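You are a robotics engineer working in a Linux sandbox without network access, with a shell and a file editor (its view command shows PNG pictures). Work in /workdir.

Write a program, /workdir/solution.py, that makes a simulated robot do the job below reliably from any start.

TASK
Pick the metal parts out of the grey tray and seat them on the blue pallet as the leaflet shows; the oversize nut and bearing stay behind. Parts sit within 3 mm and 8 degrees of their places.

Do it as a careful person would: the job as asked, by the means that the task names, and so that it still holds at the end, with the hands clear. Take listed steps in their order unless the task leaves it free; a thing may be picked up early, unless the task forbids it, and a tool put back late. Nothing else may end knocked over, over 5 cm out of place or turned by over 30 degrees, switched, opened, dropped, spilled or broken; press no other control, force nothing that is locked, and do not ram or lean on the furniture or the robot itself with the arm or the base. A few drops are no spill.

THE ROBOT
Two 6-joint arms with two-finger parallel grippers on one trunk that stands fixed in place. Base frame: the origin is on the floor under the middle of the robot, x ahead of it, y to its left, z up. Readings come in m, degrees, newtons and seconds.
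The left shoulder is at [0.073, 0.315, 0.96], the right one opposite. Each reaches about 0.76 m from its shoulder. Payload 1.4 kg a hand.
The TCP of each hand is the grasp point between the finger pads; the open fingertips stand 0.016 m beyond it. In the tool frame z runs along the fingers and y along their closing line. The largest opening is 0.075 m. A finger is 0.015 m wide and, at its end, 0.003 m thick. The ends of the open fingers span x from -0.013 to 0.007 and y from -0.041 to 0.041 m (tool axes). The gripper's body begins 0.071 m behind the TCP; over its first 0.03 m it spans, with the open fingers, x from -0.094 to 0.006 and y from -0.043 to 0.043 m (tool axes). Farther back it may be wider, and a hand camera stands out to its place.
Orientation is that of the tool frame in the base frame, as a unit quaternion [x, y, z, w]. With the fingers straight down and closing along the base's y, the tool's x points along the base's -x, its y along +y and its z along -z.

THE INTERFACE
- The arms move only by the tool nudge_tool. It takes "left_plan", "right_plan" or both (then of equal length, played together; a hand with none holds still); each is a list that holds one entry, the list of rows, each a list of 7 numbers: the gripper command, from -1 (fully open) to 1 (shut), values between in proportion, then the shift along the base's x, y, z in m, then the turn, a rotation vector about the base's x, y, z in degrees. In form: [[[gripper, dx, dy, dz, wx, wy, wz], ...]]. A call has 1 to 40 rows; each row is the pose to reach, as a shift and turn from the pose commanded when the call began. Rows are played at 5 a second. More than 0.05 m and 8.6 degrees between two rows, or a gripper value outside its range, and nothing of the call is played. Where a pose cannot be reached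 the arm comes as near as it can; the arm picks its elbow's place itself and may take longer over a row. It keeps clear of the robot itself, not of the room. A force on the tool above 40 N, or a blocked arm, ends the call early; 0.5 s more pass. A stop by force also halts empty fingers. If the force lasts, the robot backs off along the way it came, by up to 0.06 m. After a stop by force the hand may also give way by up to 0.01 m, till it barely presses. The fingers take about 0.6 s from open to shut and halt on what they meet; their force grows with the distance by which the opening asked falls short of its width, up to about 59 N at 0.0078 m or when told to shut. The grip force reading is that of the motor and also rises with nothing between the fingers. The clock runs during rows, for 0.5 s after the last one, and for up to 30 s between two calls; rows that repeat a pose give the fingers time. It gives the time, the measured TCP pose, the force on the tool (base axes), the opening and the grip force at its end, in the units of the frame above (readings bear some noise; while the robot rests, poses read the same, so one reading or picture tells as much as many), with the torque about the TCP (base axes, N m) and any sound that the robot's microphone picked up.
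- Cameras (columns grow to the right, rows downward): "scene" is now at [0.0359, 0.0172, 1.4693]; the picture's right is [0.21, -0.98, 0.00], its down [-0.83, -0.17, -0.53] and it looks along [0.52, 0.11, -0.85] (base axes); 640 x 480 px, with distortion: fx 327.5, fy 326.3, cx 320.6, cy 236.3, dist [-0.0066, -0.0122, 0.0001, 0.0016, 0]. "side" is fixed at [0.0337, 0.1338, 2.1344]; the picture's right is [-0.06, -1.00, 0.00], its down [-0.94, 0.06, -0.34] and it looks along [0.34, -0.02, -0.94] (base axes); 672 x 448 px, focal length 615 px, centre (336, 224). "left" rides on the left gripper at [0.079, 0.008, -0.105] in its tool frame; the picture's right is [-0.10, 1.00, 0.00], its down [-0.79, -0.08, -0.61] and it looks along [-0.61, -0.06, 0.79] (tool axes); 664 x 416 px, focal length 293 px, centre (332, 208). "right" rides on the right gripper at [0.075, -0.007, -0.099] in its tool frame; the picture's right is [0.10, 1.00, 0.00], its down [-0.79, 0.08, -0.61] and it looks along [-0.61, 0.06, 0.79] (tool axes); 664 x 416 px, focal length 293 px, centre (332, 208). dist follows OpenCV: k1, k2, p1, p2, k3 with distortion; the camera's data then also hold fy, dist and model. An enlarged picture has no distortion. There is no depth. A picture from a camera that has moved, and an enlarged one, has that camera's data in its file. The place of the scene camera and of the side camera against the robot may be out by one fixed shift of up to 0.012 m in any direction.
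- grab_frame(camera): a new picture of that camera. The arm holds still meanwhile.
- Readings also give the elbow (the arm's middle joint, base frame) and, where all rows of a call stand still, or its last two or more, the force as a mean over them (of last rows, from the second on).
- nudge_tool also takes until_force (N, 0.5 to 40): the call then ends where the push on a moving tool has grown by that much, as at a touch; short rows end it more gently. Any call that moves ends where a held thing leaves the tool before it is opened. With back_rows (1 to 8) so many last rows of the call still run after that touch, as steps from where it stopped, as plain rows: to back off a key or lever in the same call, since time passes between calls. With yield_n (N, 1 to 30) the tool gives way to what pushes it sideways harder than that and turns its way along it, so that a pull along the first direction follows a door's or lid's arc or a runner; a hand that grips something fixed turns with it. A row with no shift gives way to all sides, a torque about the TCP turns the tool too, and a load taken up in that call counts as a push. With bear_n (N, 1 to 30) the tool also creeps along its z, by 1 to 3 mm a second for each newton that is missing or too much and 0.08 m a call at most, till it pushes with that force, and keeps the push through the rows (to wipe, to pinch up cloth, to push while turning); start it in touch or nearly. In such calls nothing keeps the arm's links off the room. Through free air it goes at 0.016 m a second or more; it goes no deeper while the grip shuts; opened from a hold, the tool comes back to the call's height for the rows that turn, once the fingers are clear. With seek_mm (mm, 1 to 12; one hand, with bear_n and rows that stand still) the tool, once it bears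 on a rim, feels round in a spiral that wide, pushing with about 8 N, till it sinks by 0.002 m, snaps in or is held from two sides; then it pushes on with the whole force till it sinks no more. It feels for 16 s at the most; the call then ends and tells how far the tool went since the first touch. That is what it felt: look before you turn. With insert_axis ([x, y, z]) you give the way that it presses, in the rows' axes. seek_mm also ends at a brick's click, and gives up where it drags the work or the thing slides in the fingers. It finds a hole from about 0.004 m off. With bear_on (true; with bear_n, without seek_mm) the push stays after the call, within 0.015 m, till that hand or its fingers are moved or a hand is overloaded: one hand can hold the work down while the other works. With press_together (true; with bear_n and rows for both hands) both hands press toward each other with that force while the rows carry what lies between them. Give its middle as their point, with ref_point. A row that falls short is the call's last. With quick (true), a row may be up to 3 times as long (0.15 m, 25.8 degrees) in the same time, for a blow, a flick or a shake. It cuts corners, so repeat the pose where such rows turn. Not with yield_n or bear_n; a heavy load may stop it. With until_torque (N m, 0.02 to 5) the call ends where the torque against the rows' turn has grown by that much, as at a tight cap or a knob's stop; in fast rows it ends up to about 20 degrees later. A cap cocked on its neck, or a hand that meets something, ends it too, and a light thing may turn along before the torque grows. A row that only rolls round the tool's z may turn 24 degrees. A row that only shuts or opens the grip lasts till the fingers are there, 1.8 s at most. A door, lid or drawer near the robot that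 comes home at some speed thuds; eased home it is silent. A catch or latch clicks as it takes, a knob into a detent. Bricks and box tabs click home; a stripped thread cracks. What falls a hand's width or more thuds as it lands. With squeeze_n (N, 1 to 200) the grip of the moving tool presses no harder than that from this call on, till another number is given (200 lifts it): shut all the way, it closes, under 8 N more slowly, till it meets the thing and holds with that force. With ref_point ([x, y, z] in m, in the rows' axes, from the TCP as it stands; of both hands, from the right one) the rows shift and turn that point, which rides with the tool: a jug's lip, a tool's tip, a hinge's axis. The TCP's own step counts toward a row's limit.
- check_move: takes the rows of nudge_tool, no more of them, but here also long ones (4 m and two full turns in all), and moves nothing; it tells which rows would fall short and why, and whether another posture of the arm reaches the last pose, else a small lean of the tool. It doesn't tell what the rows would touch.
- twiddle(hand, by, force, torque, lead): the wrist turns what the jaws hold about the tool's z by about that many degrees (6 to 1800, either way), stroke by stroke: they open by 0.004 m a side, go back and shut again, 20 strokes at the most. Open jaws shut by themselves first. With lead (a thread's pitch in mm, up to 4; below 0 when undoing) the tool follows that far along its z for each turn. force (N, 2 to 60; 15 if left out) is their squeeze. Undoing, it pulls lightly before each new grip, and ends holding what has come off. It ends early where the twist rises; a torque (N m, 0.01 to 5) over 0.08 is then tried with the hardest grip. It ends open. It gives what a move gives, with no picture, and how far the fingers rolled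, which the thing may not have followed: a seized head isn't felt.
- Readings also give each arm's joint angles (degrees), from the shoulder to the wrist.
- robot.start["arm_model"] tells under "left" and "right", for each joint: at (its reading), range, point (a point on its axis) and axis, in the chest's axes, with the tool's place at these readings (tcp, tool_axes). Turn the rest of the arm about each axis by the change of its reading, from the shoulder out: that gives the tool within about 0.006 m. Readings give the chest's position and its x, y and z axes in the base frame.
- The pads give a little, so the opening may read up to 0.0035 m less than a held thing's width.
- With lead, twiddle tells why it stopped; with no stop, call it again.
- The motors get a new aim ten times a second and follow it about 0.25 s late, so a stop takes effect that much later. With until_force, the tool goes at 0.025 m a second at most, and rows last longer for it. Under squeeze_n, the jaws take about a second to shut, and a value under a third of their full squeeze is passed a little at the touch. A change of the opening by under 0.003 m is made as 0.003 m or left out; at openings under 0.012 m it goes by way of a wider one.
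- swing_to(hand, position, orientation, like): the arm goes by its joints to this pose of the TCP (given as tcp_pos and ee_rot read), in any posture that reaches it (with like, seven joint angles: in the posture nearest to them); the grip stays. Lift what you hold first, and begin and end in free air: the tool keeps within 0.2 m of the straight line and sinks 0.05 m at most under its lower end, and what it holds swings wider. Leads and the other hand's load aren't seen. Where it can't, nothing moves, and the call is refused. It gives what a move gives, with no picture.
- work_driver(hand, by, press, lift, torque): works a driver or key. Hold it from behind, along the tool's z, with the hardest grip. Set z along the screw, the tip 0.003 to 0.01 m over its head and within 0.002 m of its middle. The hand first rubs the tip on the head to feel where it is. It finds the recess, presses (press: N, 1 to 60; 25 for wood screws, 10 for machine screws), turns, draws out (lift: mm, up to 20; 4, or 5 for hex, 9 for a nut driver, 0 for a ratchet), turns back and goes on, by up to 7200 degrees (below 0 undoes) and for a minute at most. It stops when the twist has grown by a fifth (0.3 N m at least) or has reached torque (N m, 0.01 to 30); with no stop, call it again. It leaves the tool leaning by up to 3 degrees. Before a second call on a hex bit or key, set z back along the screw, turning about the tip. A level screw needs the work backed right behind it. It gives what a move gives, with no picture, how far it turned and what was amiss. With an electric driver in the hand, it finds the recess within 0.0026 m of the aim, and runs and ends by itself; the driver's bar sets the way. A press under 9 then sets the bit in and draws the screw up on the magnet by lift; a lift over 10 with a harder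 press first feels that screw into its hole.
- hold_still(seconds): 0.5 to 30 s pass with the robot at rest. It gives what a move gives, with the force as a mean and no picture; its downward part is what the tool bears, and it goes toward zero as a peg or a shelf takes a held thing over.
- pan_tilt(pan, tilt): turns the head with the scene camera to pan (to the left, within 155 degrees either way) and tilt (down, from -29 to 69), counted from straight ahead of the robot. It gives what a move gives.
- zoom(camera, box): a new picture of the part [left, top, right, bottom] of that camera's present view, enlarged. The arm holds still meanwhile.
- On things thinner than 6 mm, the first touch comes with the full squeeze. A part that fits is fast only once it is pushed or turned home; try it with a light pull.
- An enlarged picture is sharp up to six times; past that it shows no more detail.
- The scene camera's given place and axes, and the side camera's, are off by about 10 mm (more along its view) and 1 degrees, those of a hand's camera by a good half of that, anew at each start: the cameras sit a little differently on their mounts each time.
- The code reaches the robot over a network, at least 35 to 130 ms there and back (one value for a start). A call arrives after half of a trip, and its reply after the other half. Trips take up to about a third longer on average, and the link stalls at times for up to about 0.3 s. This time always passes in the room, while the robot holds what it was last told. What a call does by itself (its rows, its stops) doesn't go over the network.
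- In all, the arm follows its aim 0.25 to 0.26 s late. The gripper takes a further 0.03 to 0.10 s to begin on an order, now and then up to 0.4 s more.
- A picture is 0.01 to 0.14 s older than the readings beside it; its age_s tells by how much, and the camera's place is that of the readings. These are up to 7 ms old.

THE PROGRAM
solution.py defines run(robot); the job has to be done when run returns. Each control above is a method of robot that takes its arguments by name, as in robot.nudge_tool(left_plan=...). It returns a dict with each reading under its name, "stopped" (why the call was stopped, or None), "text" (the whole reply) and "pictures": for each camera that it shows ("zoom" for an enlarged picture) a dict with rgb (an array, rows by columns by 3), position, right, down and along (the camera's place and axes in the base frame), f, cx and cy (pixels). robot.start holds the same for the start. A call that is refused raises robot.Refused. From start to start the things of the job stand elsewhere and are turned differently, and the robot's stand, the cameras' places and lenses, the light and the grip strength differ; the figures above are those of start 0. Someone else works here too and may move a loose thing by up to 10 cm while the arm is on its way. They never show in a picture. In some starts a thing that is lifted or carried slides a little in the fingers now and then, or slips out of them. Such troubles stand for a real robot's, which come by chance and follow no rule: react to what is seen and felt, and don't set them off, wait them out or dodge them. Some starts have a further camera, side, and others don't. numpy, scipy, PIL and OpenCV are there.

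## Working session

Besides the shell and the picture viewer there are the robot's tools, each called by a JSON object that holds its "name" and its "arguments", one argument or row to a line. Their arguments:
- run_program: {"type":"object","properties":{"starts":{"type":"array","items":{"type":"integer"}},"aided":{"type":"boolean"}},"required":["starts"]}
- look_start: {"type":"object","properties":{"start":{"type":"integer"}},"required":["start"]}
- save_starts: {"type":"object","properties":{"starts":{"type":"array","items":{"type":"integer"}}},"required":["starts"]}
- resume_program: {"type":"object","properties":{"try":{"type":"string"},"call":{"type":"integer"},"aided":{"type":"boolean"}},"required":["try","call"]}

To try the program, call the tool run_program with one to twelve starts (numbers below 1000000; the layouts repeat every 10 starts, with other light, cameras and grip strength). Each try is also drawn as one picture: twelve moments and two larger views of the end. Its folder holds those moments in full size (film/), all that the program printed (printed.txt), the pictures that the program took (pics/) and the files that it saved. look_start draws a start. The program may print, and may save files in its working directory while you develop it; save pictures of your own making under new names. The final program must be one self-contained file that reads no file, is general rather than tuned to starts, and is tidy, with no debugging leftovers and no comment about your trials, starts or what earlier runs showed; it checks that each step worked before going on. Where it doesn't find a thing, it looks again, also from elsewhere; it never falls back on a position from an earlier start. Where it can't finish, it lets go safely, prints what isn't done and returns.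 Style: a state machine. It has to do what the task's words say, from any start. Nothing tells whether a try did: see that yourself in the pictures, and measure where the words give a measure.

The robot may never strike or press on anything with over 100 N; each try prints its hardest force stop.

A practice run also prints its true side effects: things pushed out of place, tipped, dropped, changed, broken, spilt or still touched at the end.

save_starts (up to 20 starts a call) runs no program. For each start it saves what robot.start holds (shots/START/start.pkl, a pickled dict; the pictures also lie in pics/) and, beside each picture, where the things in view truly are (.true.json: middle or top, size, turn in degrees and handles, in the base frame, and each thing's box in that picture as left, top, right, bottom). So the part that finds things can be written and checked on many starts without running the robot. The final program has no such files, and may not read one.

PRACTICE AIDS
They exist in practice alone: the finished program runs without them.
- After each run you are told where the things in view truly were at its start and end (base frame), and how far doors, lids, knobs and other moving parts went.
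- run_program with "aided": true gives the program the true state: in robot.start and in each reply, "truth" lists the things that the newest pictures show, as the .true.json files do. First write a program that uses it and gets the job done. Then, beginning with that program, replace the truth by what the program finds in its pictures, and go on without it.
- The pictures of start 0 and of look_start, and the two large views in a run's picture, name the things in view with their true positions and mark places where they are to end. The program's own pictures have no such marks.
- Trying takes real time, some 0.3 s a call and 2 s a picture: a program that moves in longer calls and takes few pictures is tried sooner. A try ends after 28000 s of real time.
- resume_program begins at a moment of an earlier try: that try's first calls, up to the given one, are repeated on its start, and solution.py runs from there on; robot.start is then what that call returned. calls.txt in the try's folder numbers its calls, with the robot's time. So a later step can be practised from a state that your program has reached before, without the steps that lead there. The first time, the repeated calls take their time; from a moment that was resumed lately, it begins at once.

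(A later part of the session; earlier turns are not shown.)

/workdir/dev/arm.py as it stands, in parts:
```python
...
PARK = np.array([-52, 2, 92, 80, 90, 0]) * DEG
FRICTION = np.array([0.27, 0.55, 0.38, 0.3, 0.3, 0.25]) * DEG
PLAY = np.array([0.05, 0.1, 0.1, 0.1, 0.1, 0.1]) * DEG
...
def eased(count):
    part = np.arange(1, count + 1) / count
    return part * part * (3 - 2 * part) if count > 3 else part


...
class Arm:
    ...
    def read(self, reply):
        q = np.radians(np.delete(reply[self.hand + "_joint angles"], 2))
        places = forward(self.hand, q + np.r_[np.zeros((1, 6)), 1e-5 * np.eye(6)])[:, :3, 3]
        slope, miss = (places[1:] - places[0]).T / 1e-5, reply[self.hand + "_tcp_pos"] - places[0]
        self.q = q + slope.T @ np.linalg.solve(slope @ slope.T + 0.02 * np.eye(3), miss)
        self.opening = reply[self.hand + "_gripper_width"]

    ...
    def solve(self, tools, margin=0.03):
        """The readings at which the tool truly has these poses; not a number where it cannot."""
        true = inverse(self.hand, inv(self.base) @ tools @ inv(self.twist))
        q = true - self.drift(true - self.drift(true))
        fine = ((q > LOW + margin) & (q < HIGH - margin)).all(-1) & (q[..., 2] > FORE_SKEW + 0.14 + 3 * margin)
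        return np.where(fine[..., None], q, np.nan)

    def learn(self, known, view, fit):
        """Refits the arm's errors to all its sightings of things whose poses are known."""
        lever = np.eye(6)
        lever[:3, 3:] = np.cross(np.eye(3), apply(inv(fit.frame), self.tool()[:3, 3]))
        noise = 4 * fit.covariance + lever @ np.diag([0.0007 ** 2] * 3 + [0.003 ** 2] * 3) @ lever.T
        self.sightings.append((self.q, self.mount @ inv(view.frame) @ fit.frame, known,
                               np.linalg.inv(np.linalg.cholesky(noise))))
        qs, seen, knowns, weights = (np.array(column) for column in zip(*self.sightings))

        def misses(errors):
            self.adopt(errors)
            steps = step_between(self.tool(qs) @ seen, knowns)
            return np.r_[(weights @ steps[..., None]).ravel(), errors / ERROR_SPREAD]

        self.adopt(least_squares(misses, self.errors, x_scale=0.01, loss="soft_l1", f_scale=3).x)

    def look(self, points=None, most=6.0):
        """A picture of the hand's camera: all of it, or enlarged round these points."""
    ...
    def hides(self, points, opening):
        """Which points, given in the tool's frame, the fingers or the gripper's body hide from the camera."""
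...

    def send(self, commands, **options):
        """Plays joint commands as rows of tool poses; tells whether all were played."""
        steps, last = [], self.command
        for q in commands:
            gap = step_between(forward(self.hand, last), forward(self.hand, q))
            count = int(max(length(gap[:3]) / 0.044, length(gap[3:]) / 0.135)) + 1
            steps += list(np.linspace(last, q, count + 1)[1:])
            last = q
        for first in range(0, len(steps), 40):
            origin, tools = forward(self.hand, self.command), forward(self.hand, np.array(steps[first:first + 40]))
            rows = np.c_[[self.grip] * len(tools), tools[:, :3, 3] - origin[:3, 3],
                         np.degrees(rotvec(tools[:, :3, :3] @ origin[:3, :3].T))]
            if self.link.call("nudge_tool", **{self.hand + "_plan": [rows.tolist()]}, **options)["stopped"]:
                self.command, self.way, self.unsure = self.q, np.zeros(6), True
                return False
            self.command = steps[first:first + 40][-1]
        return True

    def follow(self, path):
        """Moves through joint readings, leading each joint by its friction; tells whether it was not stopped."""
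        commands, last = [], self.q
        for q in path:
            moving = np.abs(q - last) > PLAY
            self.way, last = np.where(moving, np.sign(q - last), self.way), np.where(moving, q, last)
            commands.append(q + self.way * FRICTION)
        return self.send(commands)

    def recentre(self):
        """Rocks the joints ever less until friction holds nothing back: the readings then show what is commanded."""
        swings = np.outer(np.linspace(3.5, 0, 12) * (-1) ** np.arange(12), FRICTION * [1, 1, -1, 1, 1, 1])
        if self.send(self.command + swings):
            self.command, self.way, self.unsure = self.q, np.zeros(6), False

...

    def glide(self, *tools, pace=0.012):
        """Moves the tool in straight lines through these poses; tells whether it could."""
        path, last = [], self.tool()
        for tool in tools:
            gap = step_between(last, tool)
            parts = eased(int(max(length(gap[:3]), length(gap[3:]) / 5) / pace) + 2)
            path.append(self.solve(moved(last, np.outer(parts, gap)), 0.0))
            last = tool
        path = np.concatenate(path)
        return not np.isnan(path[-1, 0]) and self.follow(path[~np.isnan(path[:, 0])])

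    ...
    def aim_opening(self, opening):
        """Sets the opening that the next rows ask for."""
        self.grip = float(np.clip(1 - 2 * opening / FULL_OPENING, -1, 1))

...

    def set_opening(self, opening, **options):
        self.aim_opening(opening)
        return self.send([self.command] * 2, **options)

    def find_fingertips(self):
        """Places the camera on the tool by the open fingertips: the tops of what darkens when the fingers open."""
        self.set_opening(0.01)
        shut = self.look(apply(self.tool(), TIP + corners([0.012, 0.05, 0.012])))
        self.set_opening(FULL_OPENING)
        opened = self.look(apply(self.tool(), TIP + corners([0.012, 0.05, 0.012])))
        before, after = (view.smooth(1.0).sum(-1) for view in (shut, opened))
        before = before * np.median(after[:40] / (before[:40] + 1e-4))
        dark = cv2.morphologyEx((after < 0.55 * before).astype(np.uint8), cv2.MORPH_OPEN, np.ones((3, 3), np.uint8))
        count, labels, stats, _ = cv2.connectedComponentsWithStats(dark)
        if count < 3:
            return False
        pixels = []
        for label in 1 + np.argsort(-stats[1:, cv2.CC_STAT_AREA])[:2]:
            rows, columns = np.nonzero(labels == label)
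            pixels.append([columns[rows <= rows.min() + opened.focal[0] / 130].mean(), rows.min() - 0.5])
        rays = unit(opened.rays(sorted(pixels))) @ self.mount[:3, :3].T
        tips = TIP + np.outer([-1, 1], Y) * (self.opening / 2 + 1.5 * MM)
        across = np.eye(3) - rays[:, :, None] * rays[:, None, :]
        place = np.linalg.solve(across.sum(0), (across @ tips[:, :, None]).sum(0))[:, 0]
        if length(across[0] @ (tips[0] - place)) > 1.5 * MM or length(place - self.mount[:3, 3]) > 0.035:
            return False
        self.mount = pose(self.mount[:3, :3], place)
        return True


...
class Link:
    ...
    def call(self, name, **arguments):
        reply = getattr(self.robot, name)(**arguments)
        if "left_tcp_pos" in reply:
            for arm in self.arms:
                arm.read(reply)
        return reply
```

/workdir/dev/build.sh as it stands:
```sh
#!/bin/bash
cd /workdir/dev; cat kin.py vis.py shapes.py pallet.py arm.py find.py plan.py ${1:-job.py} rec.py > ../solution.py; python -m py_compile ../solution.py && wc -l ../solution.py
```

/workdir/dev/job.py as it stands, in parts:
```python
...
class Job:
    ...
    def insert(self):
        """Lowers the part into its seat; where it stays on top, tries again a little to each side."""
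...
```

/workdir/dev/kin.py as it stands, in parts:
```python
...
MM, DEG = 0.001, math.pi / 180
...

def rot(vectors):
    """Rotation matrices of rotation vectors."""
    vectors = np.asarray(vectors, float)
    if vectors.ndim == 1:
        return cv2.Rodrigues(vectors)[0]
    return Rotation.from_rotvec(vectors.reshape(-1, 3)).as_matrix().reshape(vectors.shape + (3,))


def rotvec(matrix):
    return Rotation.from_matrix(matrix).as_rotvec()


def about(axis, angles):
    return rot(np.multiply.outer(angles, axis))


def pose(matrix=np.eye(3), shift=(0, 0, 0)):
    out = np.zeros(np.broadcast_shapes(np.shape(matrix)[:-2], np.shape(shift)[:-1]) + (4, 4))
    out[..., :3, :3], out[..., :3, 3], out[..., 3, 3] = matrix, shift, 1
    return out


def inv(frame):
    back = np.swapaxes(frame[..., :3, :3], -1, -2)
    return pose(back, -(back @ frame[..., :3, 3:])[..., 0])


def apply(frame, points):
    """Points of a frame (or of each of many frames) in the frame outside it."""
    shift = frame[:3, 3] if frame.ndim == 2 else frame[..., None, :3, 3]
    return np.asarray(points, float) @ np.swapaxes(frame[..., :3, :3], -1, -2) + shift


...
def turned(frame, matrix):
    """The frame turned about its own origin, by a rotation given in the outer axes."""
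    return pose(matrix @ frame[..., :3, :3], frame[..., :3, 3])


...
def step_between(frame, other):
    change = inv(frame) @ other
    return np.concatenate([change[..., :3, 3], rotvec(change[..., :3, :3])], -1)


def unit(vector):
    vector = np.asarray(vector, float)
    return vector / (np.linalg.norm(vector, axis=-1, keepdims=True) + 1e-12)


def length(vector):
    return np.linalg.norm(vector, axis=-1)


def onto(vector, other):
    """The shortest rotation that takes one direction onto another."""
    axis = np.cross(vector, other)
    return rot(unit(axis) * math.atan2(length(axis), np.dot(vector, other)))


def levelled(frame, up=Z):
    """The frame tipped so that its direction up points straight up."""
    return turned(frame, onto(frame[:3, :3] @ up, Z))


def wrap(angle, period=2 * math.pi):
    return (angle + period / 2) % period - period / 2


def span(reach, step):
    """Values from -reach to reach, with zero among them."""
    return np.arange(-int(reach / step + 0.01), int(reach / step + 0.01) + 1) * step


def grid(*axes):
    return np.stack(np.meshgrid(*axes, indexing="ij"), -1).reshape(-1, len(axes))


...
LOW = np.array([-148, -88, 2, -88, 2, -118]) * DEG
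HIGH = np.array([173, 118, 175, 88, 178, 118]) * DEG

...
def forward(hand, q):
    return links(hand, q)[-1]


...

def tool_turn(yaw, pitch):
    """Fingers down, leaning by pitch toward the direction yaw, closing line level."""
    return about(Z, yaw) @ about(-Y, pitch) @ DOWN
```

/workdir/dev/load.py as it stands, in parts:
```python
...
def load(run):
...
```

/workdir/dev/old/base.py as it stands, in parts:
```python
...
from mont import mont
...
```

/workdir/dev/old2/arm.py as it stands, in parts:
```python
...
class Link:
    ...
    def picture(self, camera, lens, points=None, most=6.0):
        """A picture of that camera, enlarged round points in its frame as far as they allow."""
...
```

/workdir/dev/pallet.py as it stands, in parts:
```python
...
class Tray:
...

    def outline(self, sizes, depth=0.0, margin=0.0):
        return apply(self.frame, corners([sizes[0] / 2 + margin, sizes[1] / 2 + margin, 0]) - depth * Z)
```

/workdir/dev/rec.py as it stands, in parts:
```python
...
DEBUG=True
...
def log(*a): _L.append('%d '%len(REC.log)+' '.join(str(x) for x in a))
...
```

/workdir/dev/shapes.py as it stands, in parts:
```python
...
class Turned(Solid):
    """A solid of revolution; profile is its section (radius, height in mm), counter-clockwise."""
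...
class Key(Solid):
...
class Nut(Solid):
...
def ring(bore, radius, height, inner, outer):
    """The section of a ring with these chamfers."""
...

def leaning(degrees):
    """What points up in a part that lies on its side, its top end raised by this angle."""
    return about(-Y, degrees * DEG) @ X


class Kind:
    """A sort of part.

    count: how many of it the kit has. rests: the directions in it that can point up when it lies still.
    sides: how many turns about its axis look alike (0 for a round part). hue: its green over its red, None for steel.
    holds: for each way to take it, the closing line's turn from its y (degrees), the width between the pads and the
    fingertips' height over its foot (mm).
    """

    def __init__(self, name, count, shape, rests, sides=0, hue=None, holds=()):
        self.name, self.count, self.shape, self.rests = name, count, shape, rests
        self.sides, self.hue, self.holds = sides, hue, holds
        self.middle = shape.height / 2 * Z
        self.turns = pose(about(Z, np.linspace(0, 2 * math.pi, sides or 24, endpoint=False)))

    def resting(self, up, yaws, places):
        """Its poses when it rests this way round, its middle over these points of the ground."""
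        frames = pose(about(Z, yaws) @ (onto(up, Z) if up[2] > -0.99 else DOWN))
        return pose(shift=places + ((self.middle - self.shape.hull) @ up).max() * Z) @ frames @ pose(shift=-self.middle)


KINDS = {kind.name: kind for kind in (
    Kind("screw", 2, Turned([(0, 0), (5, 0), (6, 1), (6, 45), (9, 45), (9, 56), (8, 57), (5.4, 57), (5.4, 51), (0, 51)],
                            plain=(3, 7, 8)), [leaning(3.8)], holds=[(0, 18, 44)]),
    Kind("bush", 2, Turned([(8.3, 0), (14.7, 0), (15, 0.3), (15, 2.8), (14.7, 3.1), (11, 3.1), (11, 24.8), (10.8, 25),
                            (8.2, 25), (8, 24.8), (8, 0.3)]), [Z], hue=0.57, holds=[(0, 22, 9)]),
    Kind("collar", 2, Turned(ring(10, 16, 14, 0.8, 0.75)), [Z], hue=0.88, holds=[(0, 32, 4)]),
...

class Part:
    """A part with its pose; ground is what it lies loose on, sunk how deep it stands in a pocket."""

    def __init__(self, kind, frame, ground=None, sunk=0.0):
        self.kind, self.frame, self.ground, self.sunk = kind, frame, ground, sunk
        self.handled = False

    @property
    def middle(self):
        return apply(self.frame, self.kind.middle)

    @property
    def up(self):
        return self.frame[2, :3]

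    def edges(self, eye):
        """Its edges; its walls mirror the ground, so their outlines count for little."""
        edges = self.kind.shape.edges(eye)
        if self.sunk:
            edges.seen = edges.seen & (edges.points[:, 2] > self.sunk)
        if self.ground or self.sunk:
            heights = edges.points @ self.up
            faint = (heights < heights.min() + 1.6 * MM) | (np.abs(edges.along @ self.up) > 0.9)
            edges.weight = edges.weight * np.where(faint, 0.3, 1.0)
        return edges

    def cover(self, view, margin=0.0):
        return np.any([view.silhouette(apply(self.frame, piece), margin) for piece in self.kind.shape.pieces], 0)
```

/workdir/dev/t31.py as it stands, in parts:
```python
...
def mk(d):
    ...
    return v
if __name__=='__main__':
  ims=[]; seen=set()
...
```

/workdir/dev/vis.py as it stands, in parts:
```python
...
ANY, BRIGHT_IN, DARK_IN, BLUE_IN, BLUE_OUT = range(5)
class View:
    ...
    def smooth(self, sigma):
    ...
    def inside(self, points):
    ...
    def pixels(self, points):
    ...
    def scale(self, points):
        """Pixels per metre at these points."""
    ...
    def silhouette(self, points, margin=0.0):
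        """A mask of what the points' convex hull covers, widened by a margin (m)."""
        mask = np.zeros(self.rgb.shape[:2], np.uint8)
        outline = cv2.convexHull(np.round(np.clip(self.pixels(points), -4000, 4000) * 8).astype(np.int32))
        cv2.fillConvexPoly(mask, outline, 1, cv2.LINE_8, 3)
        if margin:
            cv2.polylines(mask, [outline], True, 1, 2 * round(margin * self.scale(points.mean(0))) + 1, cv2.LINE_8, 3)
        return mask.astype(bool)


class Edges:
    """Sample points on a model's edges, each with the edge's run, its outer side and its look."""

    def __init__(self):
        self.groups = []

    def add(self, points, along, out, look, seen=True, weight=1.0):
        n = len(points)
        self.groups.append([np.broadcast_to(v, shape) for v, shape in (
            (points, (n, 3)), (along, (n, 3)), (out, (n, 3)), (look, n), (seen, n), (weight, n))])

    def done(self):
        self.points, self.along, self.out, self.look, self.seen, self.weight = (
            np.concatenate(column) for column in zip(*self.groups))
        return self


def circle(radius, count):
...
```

View /tmp/m.png

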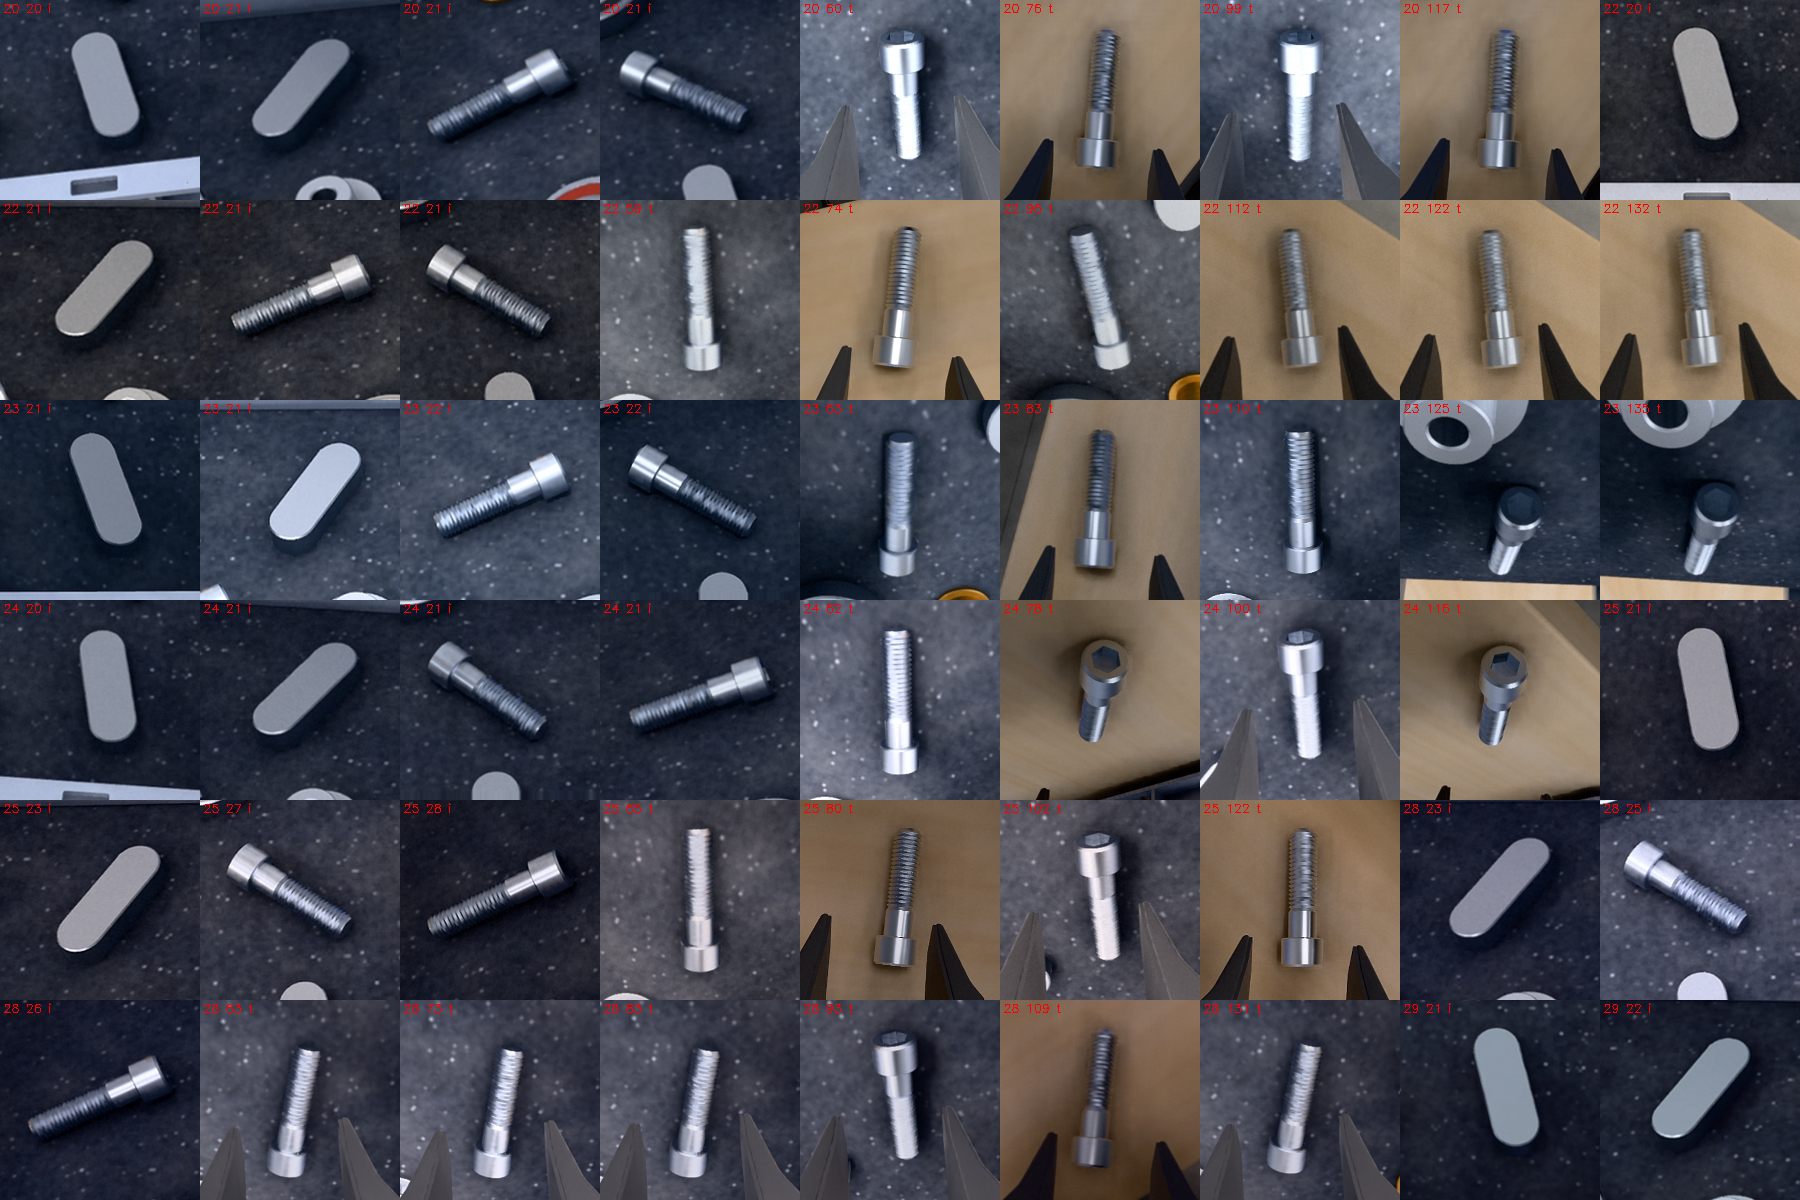

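```bash
cd /workdir/dev; cat > t32.py <<'E'
exec(open('t31.py').read().split("if __name__")[0])
def oddness(view,centre):
    light = view.smooth(1.0) + 0.004
    near = view.silhouette(centre + circle(0.045, 8)[0])
    change = np.log(light / np.median(light[near], 0))
    return np.clip(np.maximum(np.abs(change[..., 2] - change[..., 0]) / 0.7, change.mean(-1) / 1.4), 0, 1)
seen=set()
for d in D:
    key=(d['s'],d['n'],tuple((d['frame'][:2,3]+.028*d['frame'][:2,2]).round(1)))
    v=mk(d); p=Part(KINDS['screw'],d['frame']); odd=oddness(v,p.middle)
    eye=apply(inv(p.frame),v.frame[:3,3]); side=unit(np.cross(Z,eye))
    W=[]
    for z in (np.arange(3,10),np.arange(47,54)):
        P=(z[:,None,None]*Z+span(11,.5)[:,None]*side)*MM
        U=v.pixels(apply(p.frame,P)).astype('f4'); o=cv2.remap(odd,U,None,1).mean(0)
        W.append((o>.5*(o.max()+np.minimum(o[0],o[-1]))).sum()*.5); W.append((o>.3).sum()*.5)
    print(d['s'],d['n'],d['what'][0],d['ground'][1],'%.2f'%d['share'],d['frame'][:2,2].round(1),W[0],W[2],'|',W[1],W[3],end=' ;  ' if len(seen)%3<2 else '\n'); seen.add(id(d))
E
OMP_NUM_THREADS=1 python t32.py
```

```text
20 20 i r 0.49 [-0.9 -0.4] 16.5 13.0 | 16.5 20.0 ;  20 20 i r 0.40 [0.9 0.4] 15.0 17.5 | 12.0 17.5 ;  20 21 i r 0.51 [ 0.9 -0.3] 10.5 16.5 | 11.0 17.0
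20 21 i r 0.55 [-0.9  0.4] 14.0 14.0 | 14.5 16.0 ;  20 21 i r 0.66 [ 0.6 -0.8] 10.5 16.0 | 12.0 20.5 ;  20 21 i r 0.56 [-0.7  0.7] 16.5 9.0 | 20.5 12.5
20 21 i r 0.79 [-0.5 -0.8] 10.0 10.5 | 13.5 11.5 ;  20 21 i r 0.83 [0.4 0.9] 9.0 13.0 | 11.0 17.5 ;  20 60 t r 0.44 [0.4 0.9] 13.0 16.0 | 16.5 17.5
20 76 t a 0.77 [-0.5  0.9] 8.0 14.5 | 8.5 16.5 ;  20 99 t r 0.76 [ 0.6 -0.8] 9.5 16.5 | 13.0 18.5 ;  20 117 t a 0.78 [-0.4  0.9] 8.0 14.0 | 8.5 17.0
22 20 i r 0.41 [1.  0.3] 12.0 17.0 | 13.0 17.5 ;  22 21 i r 0.41 [ 0.9 -0.4] 14.0 17.5 | 15.0 20.5 ;  22 21 i r 0.47 [-0.9  0.4] 17.0 14.0 | 17.5 17.5
22 21 i r 0.85 [ 0.5 -0.9] 9.5 16.0 | 10.5 18.5 ;  22 21 i r 0.74 [-0.6  0.8] 16.5 10.0 | 18.5 10.5 ;  22 21 i r 0.80 [-0.6 -0.8] 10.5 9.0 | 14.5 11.0
22 21 i r 0.87 [0.5 0.8] 10.0 14.5 | 11.5 18.0 ;  22 59 t r 0.83 [ 0.5 -0.9] 8.0 16.5 | 9.0 18.0 ;  22 74 t a 0.86 [ 0.9 -0.3] 8.5 15.0 | 9.0 15.5
22 96 t r 0.84 [0.5 0.8] 8.0 15.0 | 12.0 17.0 ;  22 112 t a 0.74 [0.8 0.7] 8.5 14.5 | 9.0 15.5 ;  22 122 t a 0.73 [0.8 0.7] 8.5 14.0 | 8.5 15.5
22 132 t a 0.74 [0.8 0.7] 8.5 14.5 | 9.0 15.5 ;  23 21 i r 0.49 [-1.  -0.2] 17.5 15.5 | 18.0 19.5 ;  23 21 i r 0.38 [ 0.8 -0.6] 9.5 18.0 | 10.5 21.0
23 21 i r 0.44 [-0.9  0.4] 16.0 16.0 | 17.0 17.0 ;  23 22 i r 0.67 [ 0.5 -0.9] 10.0 16.5 | 12.5 20.5 ;  23 22 i r 0.69 [-0.6  0.8] 15.5 10.0 | 18.5 12.0
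23 22 i r 0.71 [-0.6 -0.8] 16.5 8.0 | 19.0 11.5 ;  23 22 i r 0.80 [0.5 0.8] 8.0 15.5 | 11.0 20.0 ;  23 63 t r 0.66 [0.5 0.8] 11.5 16.5 | 16.5 18.5
23 83 t a 0.82 [ 0.2 -1. ] 8.5 15.5 | 9.5 17.0 ;  23 110 t r 0.69 [ 0.5 -0.9] 10.0 17.0 | 14.0 18.5 ;  23 125 t r 0.45 [ 0. -1.] 9.5 1.0 | 17.5 1.0
23 135 t r 0.45 [ 0. -1.] 15.5 8.0 | 18.0 0.0 ;  24 20 i r 0.49 [-1.  -0.2] 17.0 11.5 | 17.0 14.5 ;  24 20 i r 0.41 [1.  0.2] 6.0 17.5 | 2.0 17.5
24 21 i r 0.43 [ 0.9 -0.5] 11.0 16.5 | 12.5 18.0 ;  24 21 i r 0.81 [-0.7 -0.7] 10.0 9.5 | 13.0 11.5 ;  24 21 i r 0.87 [0.6 0.8] 9.5 14.0 | 12.0 17.0
24 21 i r 0.78 [ 0.4 -0.9] 9.5 16.0 | 12.0 19.0 ;  24 21 i r 0.69 [-0.6  0.8] 15.5 10.0 | 18.0 12.5 ;  24 62 t r 0.61 [ 0.4 -0.9] 9.5 20.0 | 13.0 20.5
24 78 t a 0.65 [-0.8 -0.6] 11.5 10.5 | 12.5 15.5 ;  24 100 t r 0.49 [0.6 0.8] 13.5 16.0 | 18.5 17.0 ;  24 116 t a 0.63 [-0.8 -0.6] 11.5 13.5 | 15.5 15.5
25 21 i r 0.48 [-0.9 -0.3] 16.5 15.0 | 16.5 17.0 ;  25 23 i r 0.44 [ 0.8 -0.5] 13.5 16.5 | 16.0 18.0 ;  25 23 i r 0.45 [-0.9  0.4] 16.5 15.0 | 17.0 17.5
25 27 i r 0.72 [-0.6 -0.8] 12.0 11.0 | 17.5 14.5 ;  25 27 i r 0.80 [0.5 0.8] 12.0 15.0 | 14.5 17.5 ;  25 28 i r 0.69 [ 0.5 -0.9] 8.5 16.0 | 11.5 19.5
25 28 i r 0.63 [-0.7  0.7] 14.5 9.0 | 17.5 12.0 ;  25 65 t r 0.77 [ 0.5 -0.9] 7.5 16.0 | 12.0 17.5 ;  25 80 t a 0.82 [ 1. -0.] 9.5 15.5 | 10.5 17.5
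25 102 t r 0.61 [0.6 0.8] 13.0 16.5 | 15.5 19.0 ;  25 122 t a 0.79 [0.7 0.7] 9.5 16.5 | 11.0 18.0 ;  28 23 i r 0.48 [ 0.9 -0.4] 11.5 17.5 | 12.0 18.0
28 23 i r 0.50 [-0.8  0.5] 14.0 15.0 | 14.5 17.0 ;  28 25 i r 0.64 [-0.6 -0.8] 12.0 10.5 | 16.5 13.0 ;  28 25 i r 0.70 [0.5 0.8] 11.5 16.5 | 15.0 19.0
28 26 i r 0.58 [ 0.6 -0.8] 9.5 14.5 | 13.0 18.0 ;  28 26 i r 0.60 [-0.7  0.7] 14.5 10.5 | 18.0 12.5 ;  28 63 t r 0.62 [-0.5  0.8] 15.0 9.0 | 20.0 10.5
28 73 t r 0.62 [-0.5  0.9] 14.5 9.0 | 18.5 11.5 ;  28 83 t r 0.61 [-0.6  0.8] 15.0 8.0 | 19.5 11.5 ;  28 93 t r 0.71 [0.5 0.8] 10.5 16.5 | 17.0 18.0
28 109 t a 0.56 [-0.8  0.6] 8.0 16.0 | 8.5 21.0 ;  28 131 t r 0.60 [-0.6  0.8] 15.0 9.0 | 20.0 12.0 ;  29 21 i r 0.43 [1.  0.3] 9.5 17.5 | 12.0 17.5
29 22 i r 0.49 [ 0.9 -0.4] 12.0 18.5 | 12.5 18.5 ;  29 22 i r 0.53 [-0.9  0.5] 16.5 14.0 | 16.5 15.5 ;  29 23 i r 0.64 [ 0.5 -0.9] 10.0 16.5 | 13.0 21.0
29 23 i r 0.64 [-0.6  0.8] 14.5 10.0 | 18.0 13.0 ;  29 24 i r 0.79 [-0.7 -0.7] 12.0 10.0 | 17.0 12.0 ;  29 24 i r 0.85 [0.6 0.8] 9.5 15.0 | 11.5 18.0
29 68 t r 0.79 [0.6 0.8] 10.0 16.5 | 13.5 18.0 ;  29 84 t a 0.72 [ 0.8 -0.6] 8.5 16.5 | 11.0 18.5 ;  29 107 t r 0.83 [ 0.4 -0.9] 8.0 16.0 | 10.5 18.0
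29 129 t a 0.01 [-0.8 -0.6] 7.5 0.5 | 0.0 0.0 ;  
```

```bash
cd /workdir/dev; cat moved.py; cat > t33.py <<'E'
import pickle,glob,numpy as np
np.set_printoptions(precision=3,suppress=True)
for f in sorted(glob.glob('/workdir/runs/01[6-9]*/rec.pkl')):
    R=pickle.load(open(f,'rb')); last=None
    for i,(n,k,b) in enumerate(R['log']):
        if n=='grab_frame' and k['camera']=='scene' and b.get('truth'):
            T=b['truth']
            if last:
                gone=[t for t in last[1] if not any(u['name']==t['name'] and np.linalg.norm(np.subtract(u['centre'],t['centre']))<.004 for u in T)]
                new=[t for t in T if not any(u['name']==t['name'] and np.linalg.norm(np.subtract(u['centre'],t['centre']))<.004 for u in last[1])]
                tcp=np.array([[l[2]['left_tcp_pos'],l[2]['right_tcp_pos']] for l in R['log'][last[0]:i] if 'left_tcp_pos' in l[2]]).reshape(-1,3)
                for t in gone:
                    d=np.linalg.norm(tcp-t['centre'],axis=1).min() if len(tcp) else 9
                    if (d>.03 and len(gone)<6) or any(w in t['name'] for w in('pallet','tray')): print(f.split('/')[-2],last[0],i,t['name'],np.array(t['centre']),'->',[np.array(u['centre']) for u in new if u['name']==t['name']],'hand %.3f'%d)
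            last=(i,T)
E
python t33.py; cat > t34.py <<'E'
import pickle,glob,numpy as np,collections
S=collections.defaultdict(list)
for f in sorted(glob.glob('/workdir/runs/019*/rec.pkl')):
    for n,w,name,share,more in pickle.load(open(f,'rb'))['notes']:
        if w=='identify': S[name].append(more[0][3])
for k,v in S.items(): print(k,np.histogram(v,np.r_[0,.1,.15,.2,.25,.3,.35,.4,.5,.6,.7,1])[0])
E
python t34.py
```

```text
# when things moved while not in a hand (from the truth of aided runs)
import pickle,sys,numpy as np
np.set_printoptions(precision=3,suppress=True)
for run in sys.argv[1].split(','):
    R=pickle.load(open('/workdir/runs/%s/rec.pkl'%run,'rb')); last={}
    for i,(n,k,a) in enumerate(R['log']):
        for t in a.get('truth') or []:
            name=t.get('name') or t.get('thing')
            if not any(w in name for w in sys.argv[2].split(',')): continue
            p=np.array(t['centre'])
            if name in last and np.linalg.norm(p-last[name][1])>.0025: print(run,name,'calls',last[name][0],i+1,last[name][1],'->',p,t['yaw'])
            last[name]=(i+1,p)
016_start0 57 72 cap screw [0.521 0.417 0.812] -> [array([0.344, 0.096, 0.748])] hand 0.031
016_start0 72 95 cap screw [0.344 0.096 0.748] -> [array([ 0.479, -0.012,  0.775])] hand 0.032
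016_start0 111 137 cap screw [0.343 0.019 0.748] -> [array([ 0.503, -0.023,  0.773])] hand 0.031
016_start3 70 84 cap screw [0.483 0.178 0.812] -> [array([0.479, 0.173, 0.812])] hand 0.036
016_start3 94 115 cap screw [0.479 0.173 0.812] -> [array([ 0.384, -0.491,  0.775])] hand 0.039
016_start3 124 142 cap screw [ 0.472 -0.065  0.812] -> [array([ 0.293, -0.422,  0.748])] hand 0.033
016_start3 142 167 cap screw [ 0.293 -0.422  0.748] -> [array([ 0.381, -0.436,  0.775])] hand 0.046
016_start3 334 346 ball bearing [0.4   0.111 0.811] -> [array([0.385, 0.109, 0.811])] hand 0.031
016_start3 448 471 steel nut [0.553 0.05  0.811] -> [array([ 0.493, -0.487,  0.766])] hand 0.033
016_start3 471 486 steel nut [0.393 0.175 0.811] -> [array([ 0.222, -0.494,  1.001])] hand 0.033
019_start20 70 94 cap screw [0.361 0.012 0.748] -> [array([ 0.479, -0.011,  0.775])] hand 0.031
019_start22 68 91 cap screw [ 0.255 -0.105  0.748] -> [array([ 0.378, -0.327,  0.775])] hand 0.033
019_start22 348 375 kit pallet [ 0.468 -0.264  0.761] -> [array([ 0.467, -0.279,  0.761])] hand 0.054
019_start23 57 76 cap screw [ 0.472 -0.065  0.812] -> [array([ 0.291, -0.456,  0.748])] hand 0.032
019_start23 76 104 cap screw [ 0.291 -0.456  0.748] -> [array([ 0.385, -0.492,  0.775])] hand 0.039
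019_start23 212 223 bronze bush [0.477 0.009 0.817] -> [array([ 0.458, -0.04 ,  0.817])] hand 0.063
019_start24 72 95 cap screw [ 0.372 -0.105  0.748] -> [array([ 0.603, -0.351,  0.775])] hand 0.030
019_start24 110 132 cap screw [ 0.349 -0.13   0.748] -> [array([ 0.547, -0.342,  0.775])] hand 0.033
019_start25 74 97 cap screw [ 0.309 -0.056  0.748] -> [array([ 0.528, -0.258,  0.775])] hand 0.030
019_start28 407 420 ball bearing [0.218 0.484 0.997] -> [array([ 0.396, -0.206,  0.772])] hand 0.707
019_start28 407 420 grey picking tray [0.443 0.195 0.799] -> [] hand 0.402
019_start29 78 102 cap screw [ 0.273 -0.473  0.748] -> [array([ 0.48 , -0.419,  0.775])] hand 0.031
bush [ 8  0  0  0  0  0  0  0  0  0 17]
bearing [0 0 0 0 0 0 0 0 0 0 8]
screw [42  0  7  9  6  7  1  4  4  9  9]
pulley [4 0 0 0 0 0 0 0 0 0 8]
nut [41  5  2  3  2  2  0  0  0  0 16]
key [11  7  6  0  0  0  0  0  0  6 27]
oversize nut [8 8 0 2 6 0 0 0 0 0 8]
oversize bearing [0 0 0 0 0 4 0 0 0 0 8]
collar [ 7  7 35  5  0  0 29  0 29  7  6]
```

```bash
cd /workdir/dev; mkdir -p old4; cp kin.py vis.py shapes.py pallet.py arm.py find.py plan.py job.py rec.py old4/
cat > /tmp/ed.py <<'E'
import sys
def sub(f,a,b):
    p='/workdir/dev/'+f; s=open(p).read()
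    assert s.count(a)==1,(f,s.count(a),a[:80])
    open(p,'w').write(s.replace(a,b))
def between(f,a,z,b):
    """replace from the start of a up to (not including) z; z=None: to the end"""
    p='/workdir/dev/'+f; s=open(p).read()
    assert s.count(a)==1,(f,s.count(a),a[:80])
    i=s.index(a); j=len(s) if z is None else s.index(z,i+1)
    open(p,'w').write(s[:i]+b+s[j:])
E
cp /tmp/ed.py ed.py
cat > /tmp/e1.py <<'E'
from ed import *
sub('kin.py','''    return rot(np.multiply.outer(angles, axis))
''','''    """Rotation matrices for angles about one unit axis."""
    cross = np.cross(np.eye(3), axis)
    return np.eye(3) + np.multiply.outer(np.sin(angles), cross) + np.multiply.outer(1 - np.cos(angles), cross @ cross)
''')
sub('kin.py','''def rot(vectors):''','''def rot(vectors):''')
sub('kin.py','''def levelled(frame, up=Z):
    """The frame tipped so that its direction up points straight up."""
    return turned(frame, onto(frame[:3, :3] @ up, Z))
''','''def levelled(frame):
    return turned(frame, onto(frame[:3, 2], Z))
''')
between('kin.py','def wrap(','def span(','')
sub('kin.py','HIGH = np.array([173, 118, 175, 88, 178, 118]) * DEG','''HIGH = np.array([75, 118, 175, 88, 178, 118]) * DEG
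BULK = np.vstack([grid([-0.094, 0.006], [-0.052, 0.052], [-0.065, -0.175]), grid([0.1], [-0.02, 0.02], [-0.11]),
                  grid([0], [-0.04, 0.04], [0.016])])''')
sub('kin.py','''def tool_turn(''','''def cramped(hand, q):
    """Whether the hand would come too near the robot's own trunk at these joint angles."""
    x, y, z = np.moveaxis(apply(forward(hand, q), BULK), -1, 0)
    return ((x < 0.175 - 0.02 * (z > 0.92)) & (np.abs(y) < 0.5) & (z < 1.12)).any(-1)


def tool_turn(''')

between('vis.py','''        mask = np.zeros(self.rgb.shape[:2], np.uint8)''','''class Edges''','''        mask, depth = np.zeros(self.rgb.shape[:2], np.uint8), self.inside(points)[:, 2:] - 0.02
        front = depth[:, 0] > 0
        if front.any():
            ahead, share = points[front, None], depth[front, None] / (depth[front, None] - depth[~front])
            points = np.vstack([points[front], *(ahead + share * (points[~front] - ahead))])
            outline = cv2.convexHull(np.round(np.clip(self.pixels(points), -3e4, 3e4) * 8).astype(np.int32))
            cv2.fillConvexPoly(mask, outline, 1, cv2.LINE_8, 3)
            if margin:
                width = 2 * min(round(margin * self.scale(points[:front.sum()].mean(0))), 99) + 1
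                cv2.polylines(mask, [outline], True, 1, width, cv2.LINE_8, 3)
        return mask.astype(bool)

    def under(self, mask, points):
        """Which points lie under a mask of the picture."""
        columns, rows = np.clip(self.pixels(points), 0, self.size - 1).astype(int).T
        return mask[rows, columns]


''')
open('/workdir/dev/vis.py','a').write('''

def hinged(pivot, spreads):
    """The covariance of a pose that is unsure by these spreads along and about the axes of pivot, a frame inside it."""
    lever = np.kron(np.eye(2), pivot[:3, :3])
    lever[:3, 3:] = np.cross(np.eye(3), pivot[:3, 3]) @ pivot[:3, :3]
    return lever @ np.diag(np.square(spreads)) @ lever.T
''')

between('shapes.py','def leaning(','class Kind','')
sub('shapes.py','''    count: how many of it the kit has. rests: the directions in it that can point up when it lies still.
''','''    count: how many of it the kit has. rests: the tips about its x (degrees) at which it lies still, the usual one first.
''')
sub('shapes.py','count, shape, rests\n','count, shape, np.radians(rests)\n')
between('shapes.py','    def resting(','class Part','''    def resting(self, tip, yaws, places):
        """Its poses when it touches the ground at this tip, its middle over these points of the ground."""
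        axes = about(X, tip)
        height = ((self.middle - self.shape.hull) @ axes[2]).max()
        return pose(about(Z, yaws) @ axes, places + height * Z) @ pose(shift=-self.middle)


KINDS = {kind.name: kind for kind in (
    Kind("screw", 2, Turned([(0, 0), (5, 0), (6, 1), (6, 45), (9, 45), (9, 56), (8, 57), (5.4, 57), (5.4, 51), (0, 51)],
                            plain=(3, 7, 8)), [86.2, 180], holds=[(0, 18, 44)]),
    Kind("bush", 2, Turned([(8.3, 0), (14.7, 0), (15, 0.3), (15, 2.8), (14.7, 3.1), (11, 3.1), (11, 24.8), (10.8, 25),
                            (8.2, 25), (8, 24.8), (8, 0.3)]), [0, 100.3, 180], hue=0.57, holds=[(0, 22, 9)]),
    Kind("collar", 2, Turned(ring(10, 16, 14, 0.8, 0.75)), [0, 90], hue=0.88, holds=[(0, 32, 4)]),
    Kind("pulley", 1, Turned([(5, 0), (19, 0), (19, 1), (17, 1), (17, 14), (19, 14), (19, 15), (11.2, 15), (11.2, 25.5),
                              (10.7, 26), (5.65, 26), (5, 25.35)], plain=(3, 4)), [0, 90, 127, 180], holds=[(0, 22, 17)]),
    Kind("bearing", 1, Turned(ring(10, 23.5, 14, 0.85, 1), marks=[(13.95, 14, BLUE_IN), (19.95, 14, BLUE_OUT)]), [0, 90],
         hue=0.36, holds=[(0, 47, 6.5)]),
    Kind("nut", 2, Nut(24, 13, 10.7, 0.5, 7.9, 7), [0, 90], 6, holds=[(0, 24, 6)]),
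    Kind("key", 2, Key(56, 20, 12, 0.6), [0, 90], 2, holds=[(0, 20, 5), (90, 56, 5)]),
    Kind("oversize nut", 1, Nut(32, 18, 14.8, 0.53, 10.9, 9.6), [0], 6),
    Kind("oversize bearing", 1, Turned(ring(15, 27.5, 13, 1, 1), marks=[(19, 13, BRIGHT_IN), (24, 13, DARK_IN)]), [0]))}


''')
sub('shapes.py','        self.handled = False\n','        self.handled = self.doubted = False\n')
sub('pallet.py','''    def outline(self, sizes''','''    def hides(self, points, eye):
        """Which points the walls hide from eye: those whose line of sight crosses a wall below the rim."""
        points, eye = apply(inv(self.frame), points), apply(inv(self.frame), eye)
        crossings = points + (eye - points) * np.clip(points[:, 2:] / np.minimum(points[:, 2:] - eye[2], -1e-6), 0, 1)
        return np.not_equal(*(np.abs([points, crossings])[..., :2] < np.divide(self.INNER, 2)).all(-1))

    def outline(self, sizes''')

sub('arm.py','[0.27, 0.55, 0.38, 0.3, 0.3, 0.25]','[0.28, 0.62, 0.42, 0.34, 0.36, 0.3]')
sub('arm.py','''        return np.where(fine[..., None], q, np.nan)
''','''        return np.where((fine & ~cramped(self.hand, q))[..., None], q, np.nan)
''')
between('arm.py','    def learn(','        qs, seen','''    def learn(self, known, view, fit):
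        """Refits the arm's errors to all its sightings of known things; gives how far off this one still seems."""
        noise = 4 * fit.covariance + hinged(inv(fit.frame) @ self.tool(), [0.7 * MM] * 3 + [0.003] * 3)
        self.sightings.append((self.q, self.mount @ inv(view.frame) @ fit.frame, known,
                               np.linalg.inv(np.linalg.cholesky(noise))))
''')
sub('arm.py','''loss="soft_l1", f_scale=3).x)
''','''loss="soft_l1", f_scale=3).x)
        return self.tool() @ seen[-1] @ inv(known)
''')
between('arm.py','''        for first in range(0, len(steps), 40):''','    def follow(','''        while steps:
            origin, tools = forward(self.hand, self.command), forward(self.hand, np.array(steps[:40]))
            turns = np.degrees(rotvec(tools[:, :3, :3] @ origin[:3, :3].T))
            count = np.argmax(np.r_[length(turns) > 150, True])
            rows = np.c_[[self.grip] * len(tools), tools[:, :3, 3] - origin[:3, 3], turns][:count]
            reply = self.link.call("nudge_tool", **{self.hand + "_plan": [rows.tolist()]})
            if reply["stopped"] or "out of reach" in reply["text"]:
                self.command, self.way, self.unsure = self.q, np.zeros(6), True
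                return False
            self.command, steps = steps[count - 1], steps[count:]
        return True

''')
sub('arm.py','def send(self, commands, **options):','def send(self, commands):')
between('arm.py','    def recentre(','    def glide(','''    def settle(self, q):
        """Commands these nearby joint angles outright, so that the command is known again after a move fell short."""
        tool = forward(self.hand, q)
        try:
            reply = self.link.call("swing_to", hand=self.hand, position=tool[:3, 3].tolist(),
                                   orientation=Rotation.from_matrix(tool[:3, :3]).as_quat().tolist(),
                                   like=np.insert(np.degrees(q), 2, 0).tolist())
        except self.link.robot.Refused:
            return
        self.unsure = bool(reply["stopped"])
        self.command, self.way = self.q if self.unsure else q, np.zeros(6)

    def swing(self, *stops):
        """Moves by the joints through free air to each of these readings; tells whether it came near them all."""
        for stop in stops:
            gap = step_between(forward(self.hand, self.q), forward(self.hand, stop))
            rows = max(length(gap[:3]), length(gap[3:]) / 3.2, np.abs(stop - self.q).max() / 3.7) / 0.029
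            if not self.follow(self.q + np.outer(eased(int(rows) + 2), stop - self.q)):
                return False
            if self.unsure or np.abs(stop - self.q).max() > 2.5 * DEG:
                if DEBUG: log('SETTLE', self.unsure, (stop - self.q) / DEG)
                self.settle(stop)
            if np.abs(stop - self.q).max() > 3.5 * DEG:
                return False
        return True

''')
between('arm.py','    def set_opening(','    def find_fingertips','''    def set_opening(self, opening):
        self.aim_opening(opening)
        return self.send([self.command] * 2)

''')
E
cd /workdir/dev && PYTHONPATH=. python /tmp/e1.py && echo ok
```

```text
ok
```

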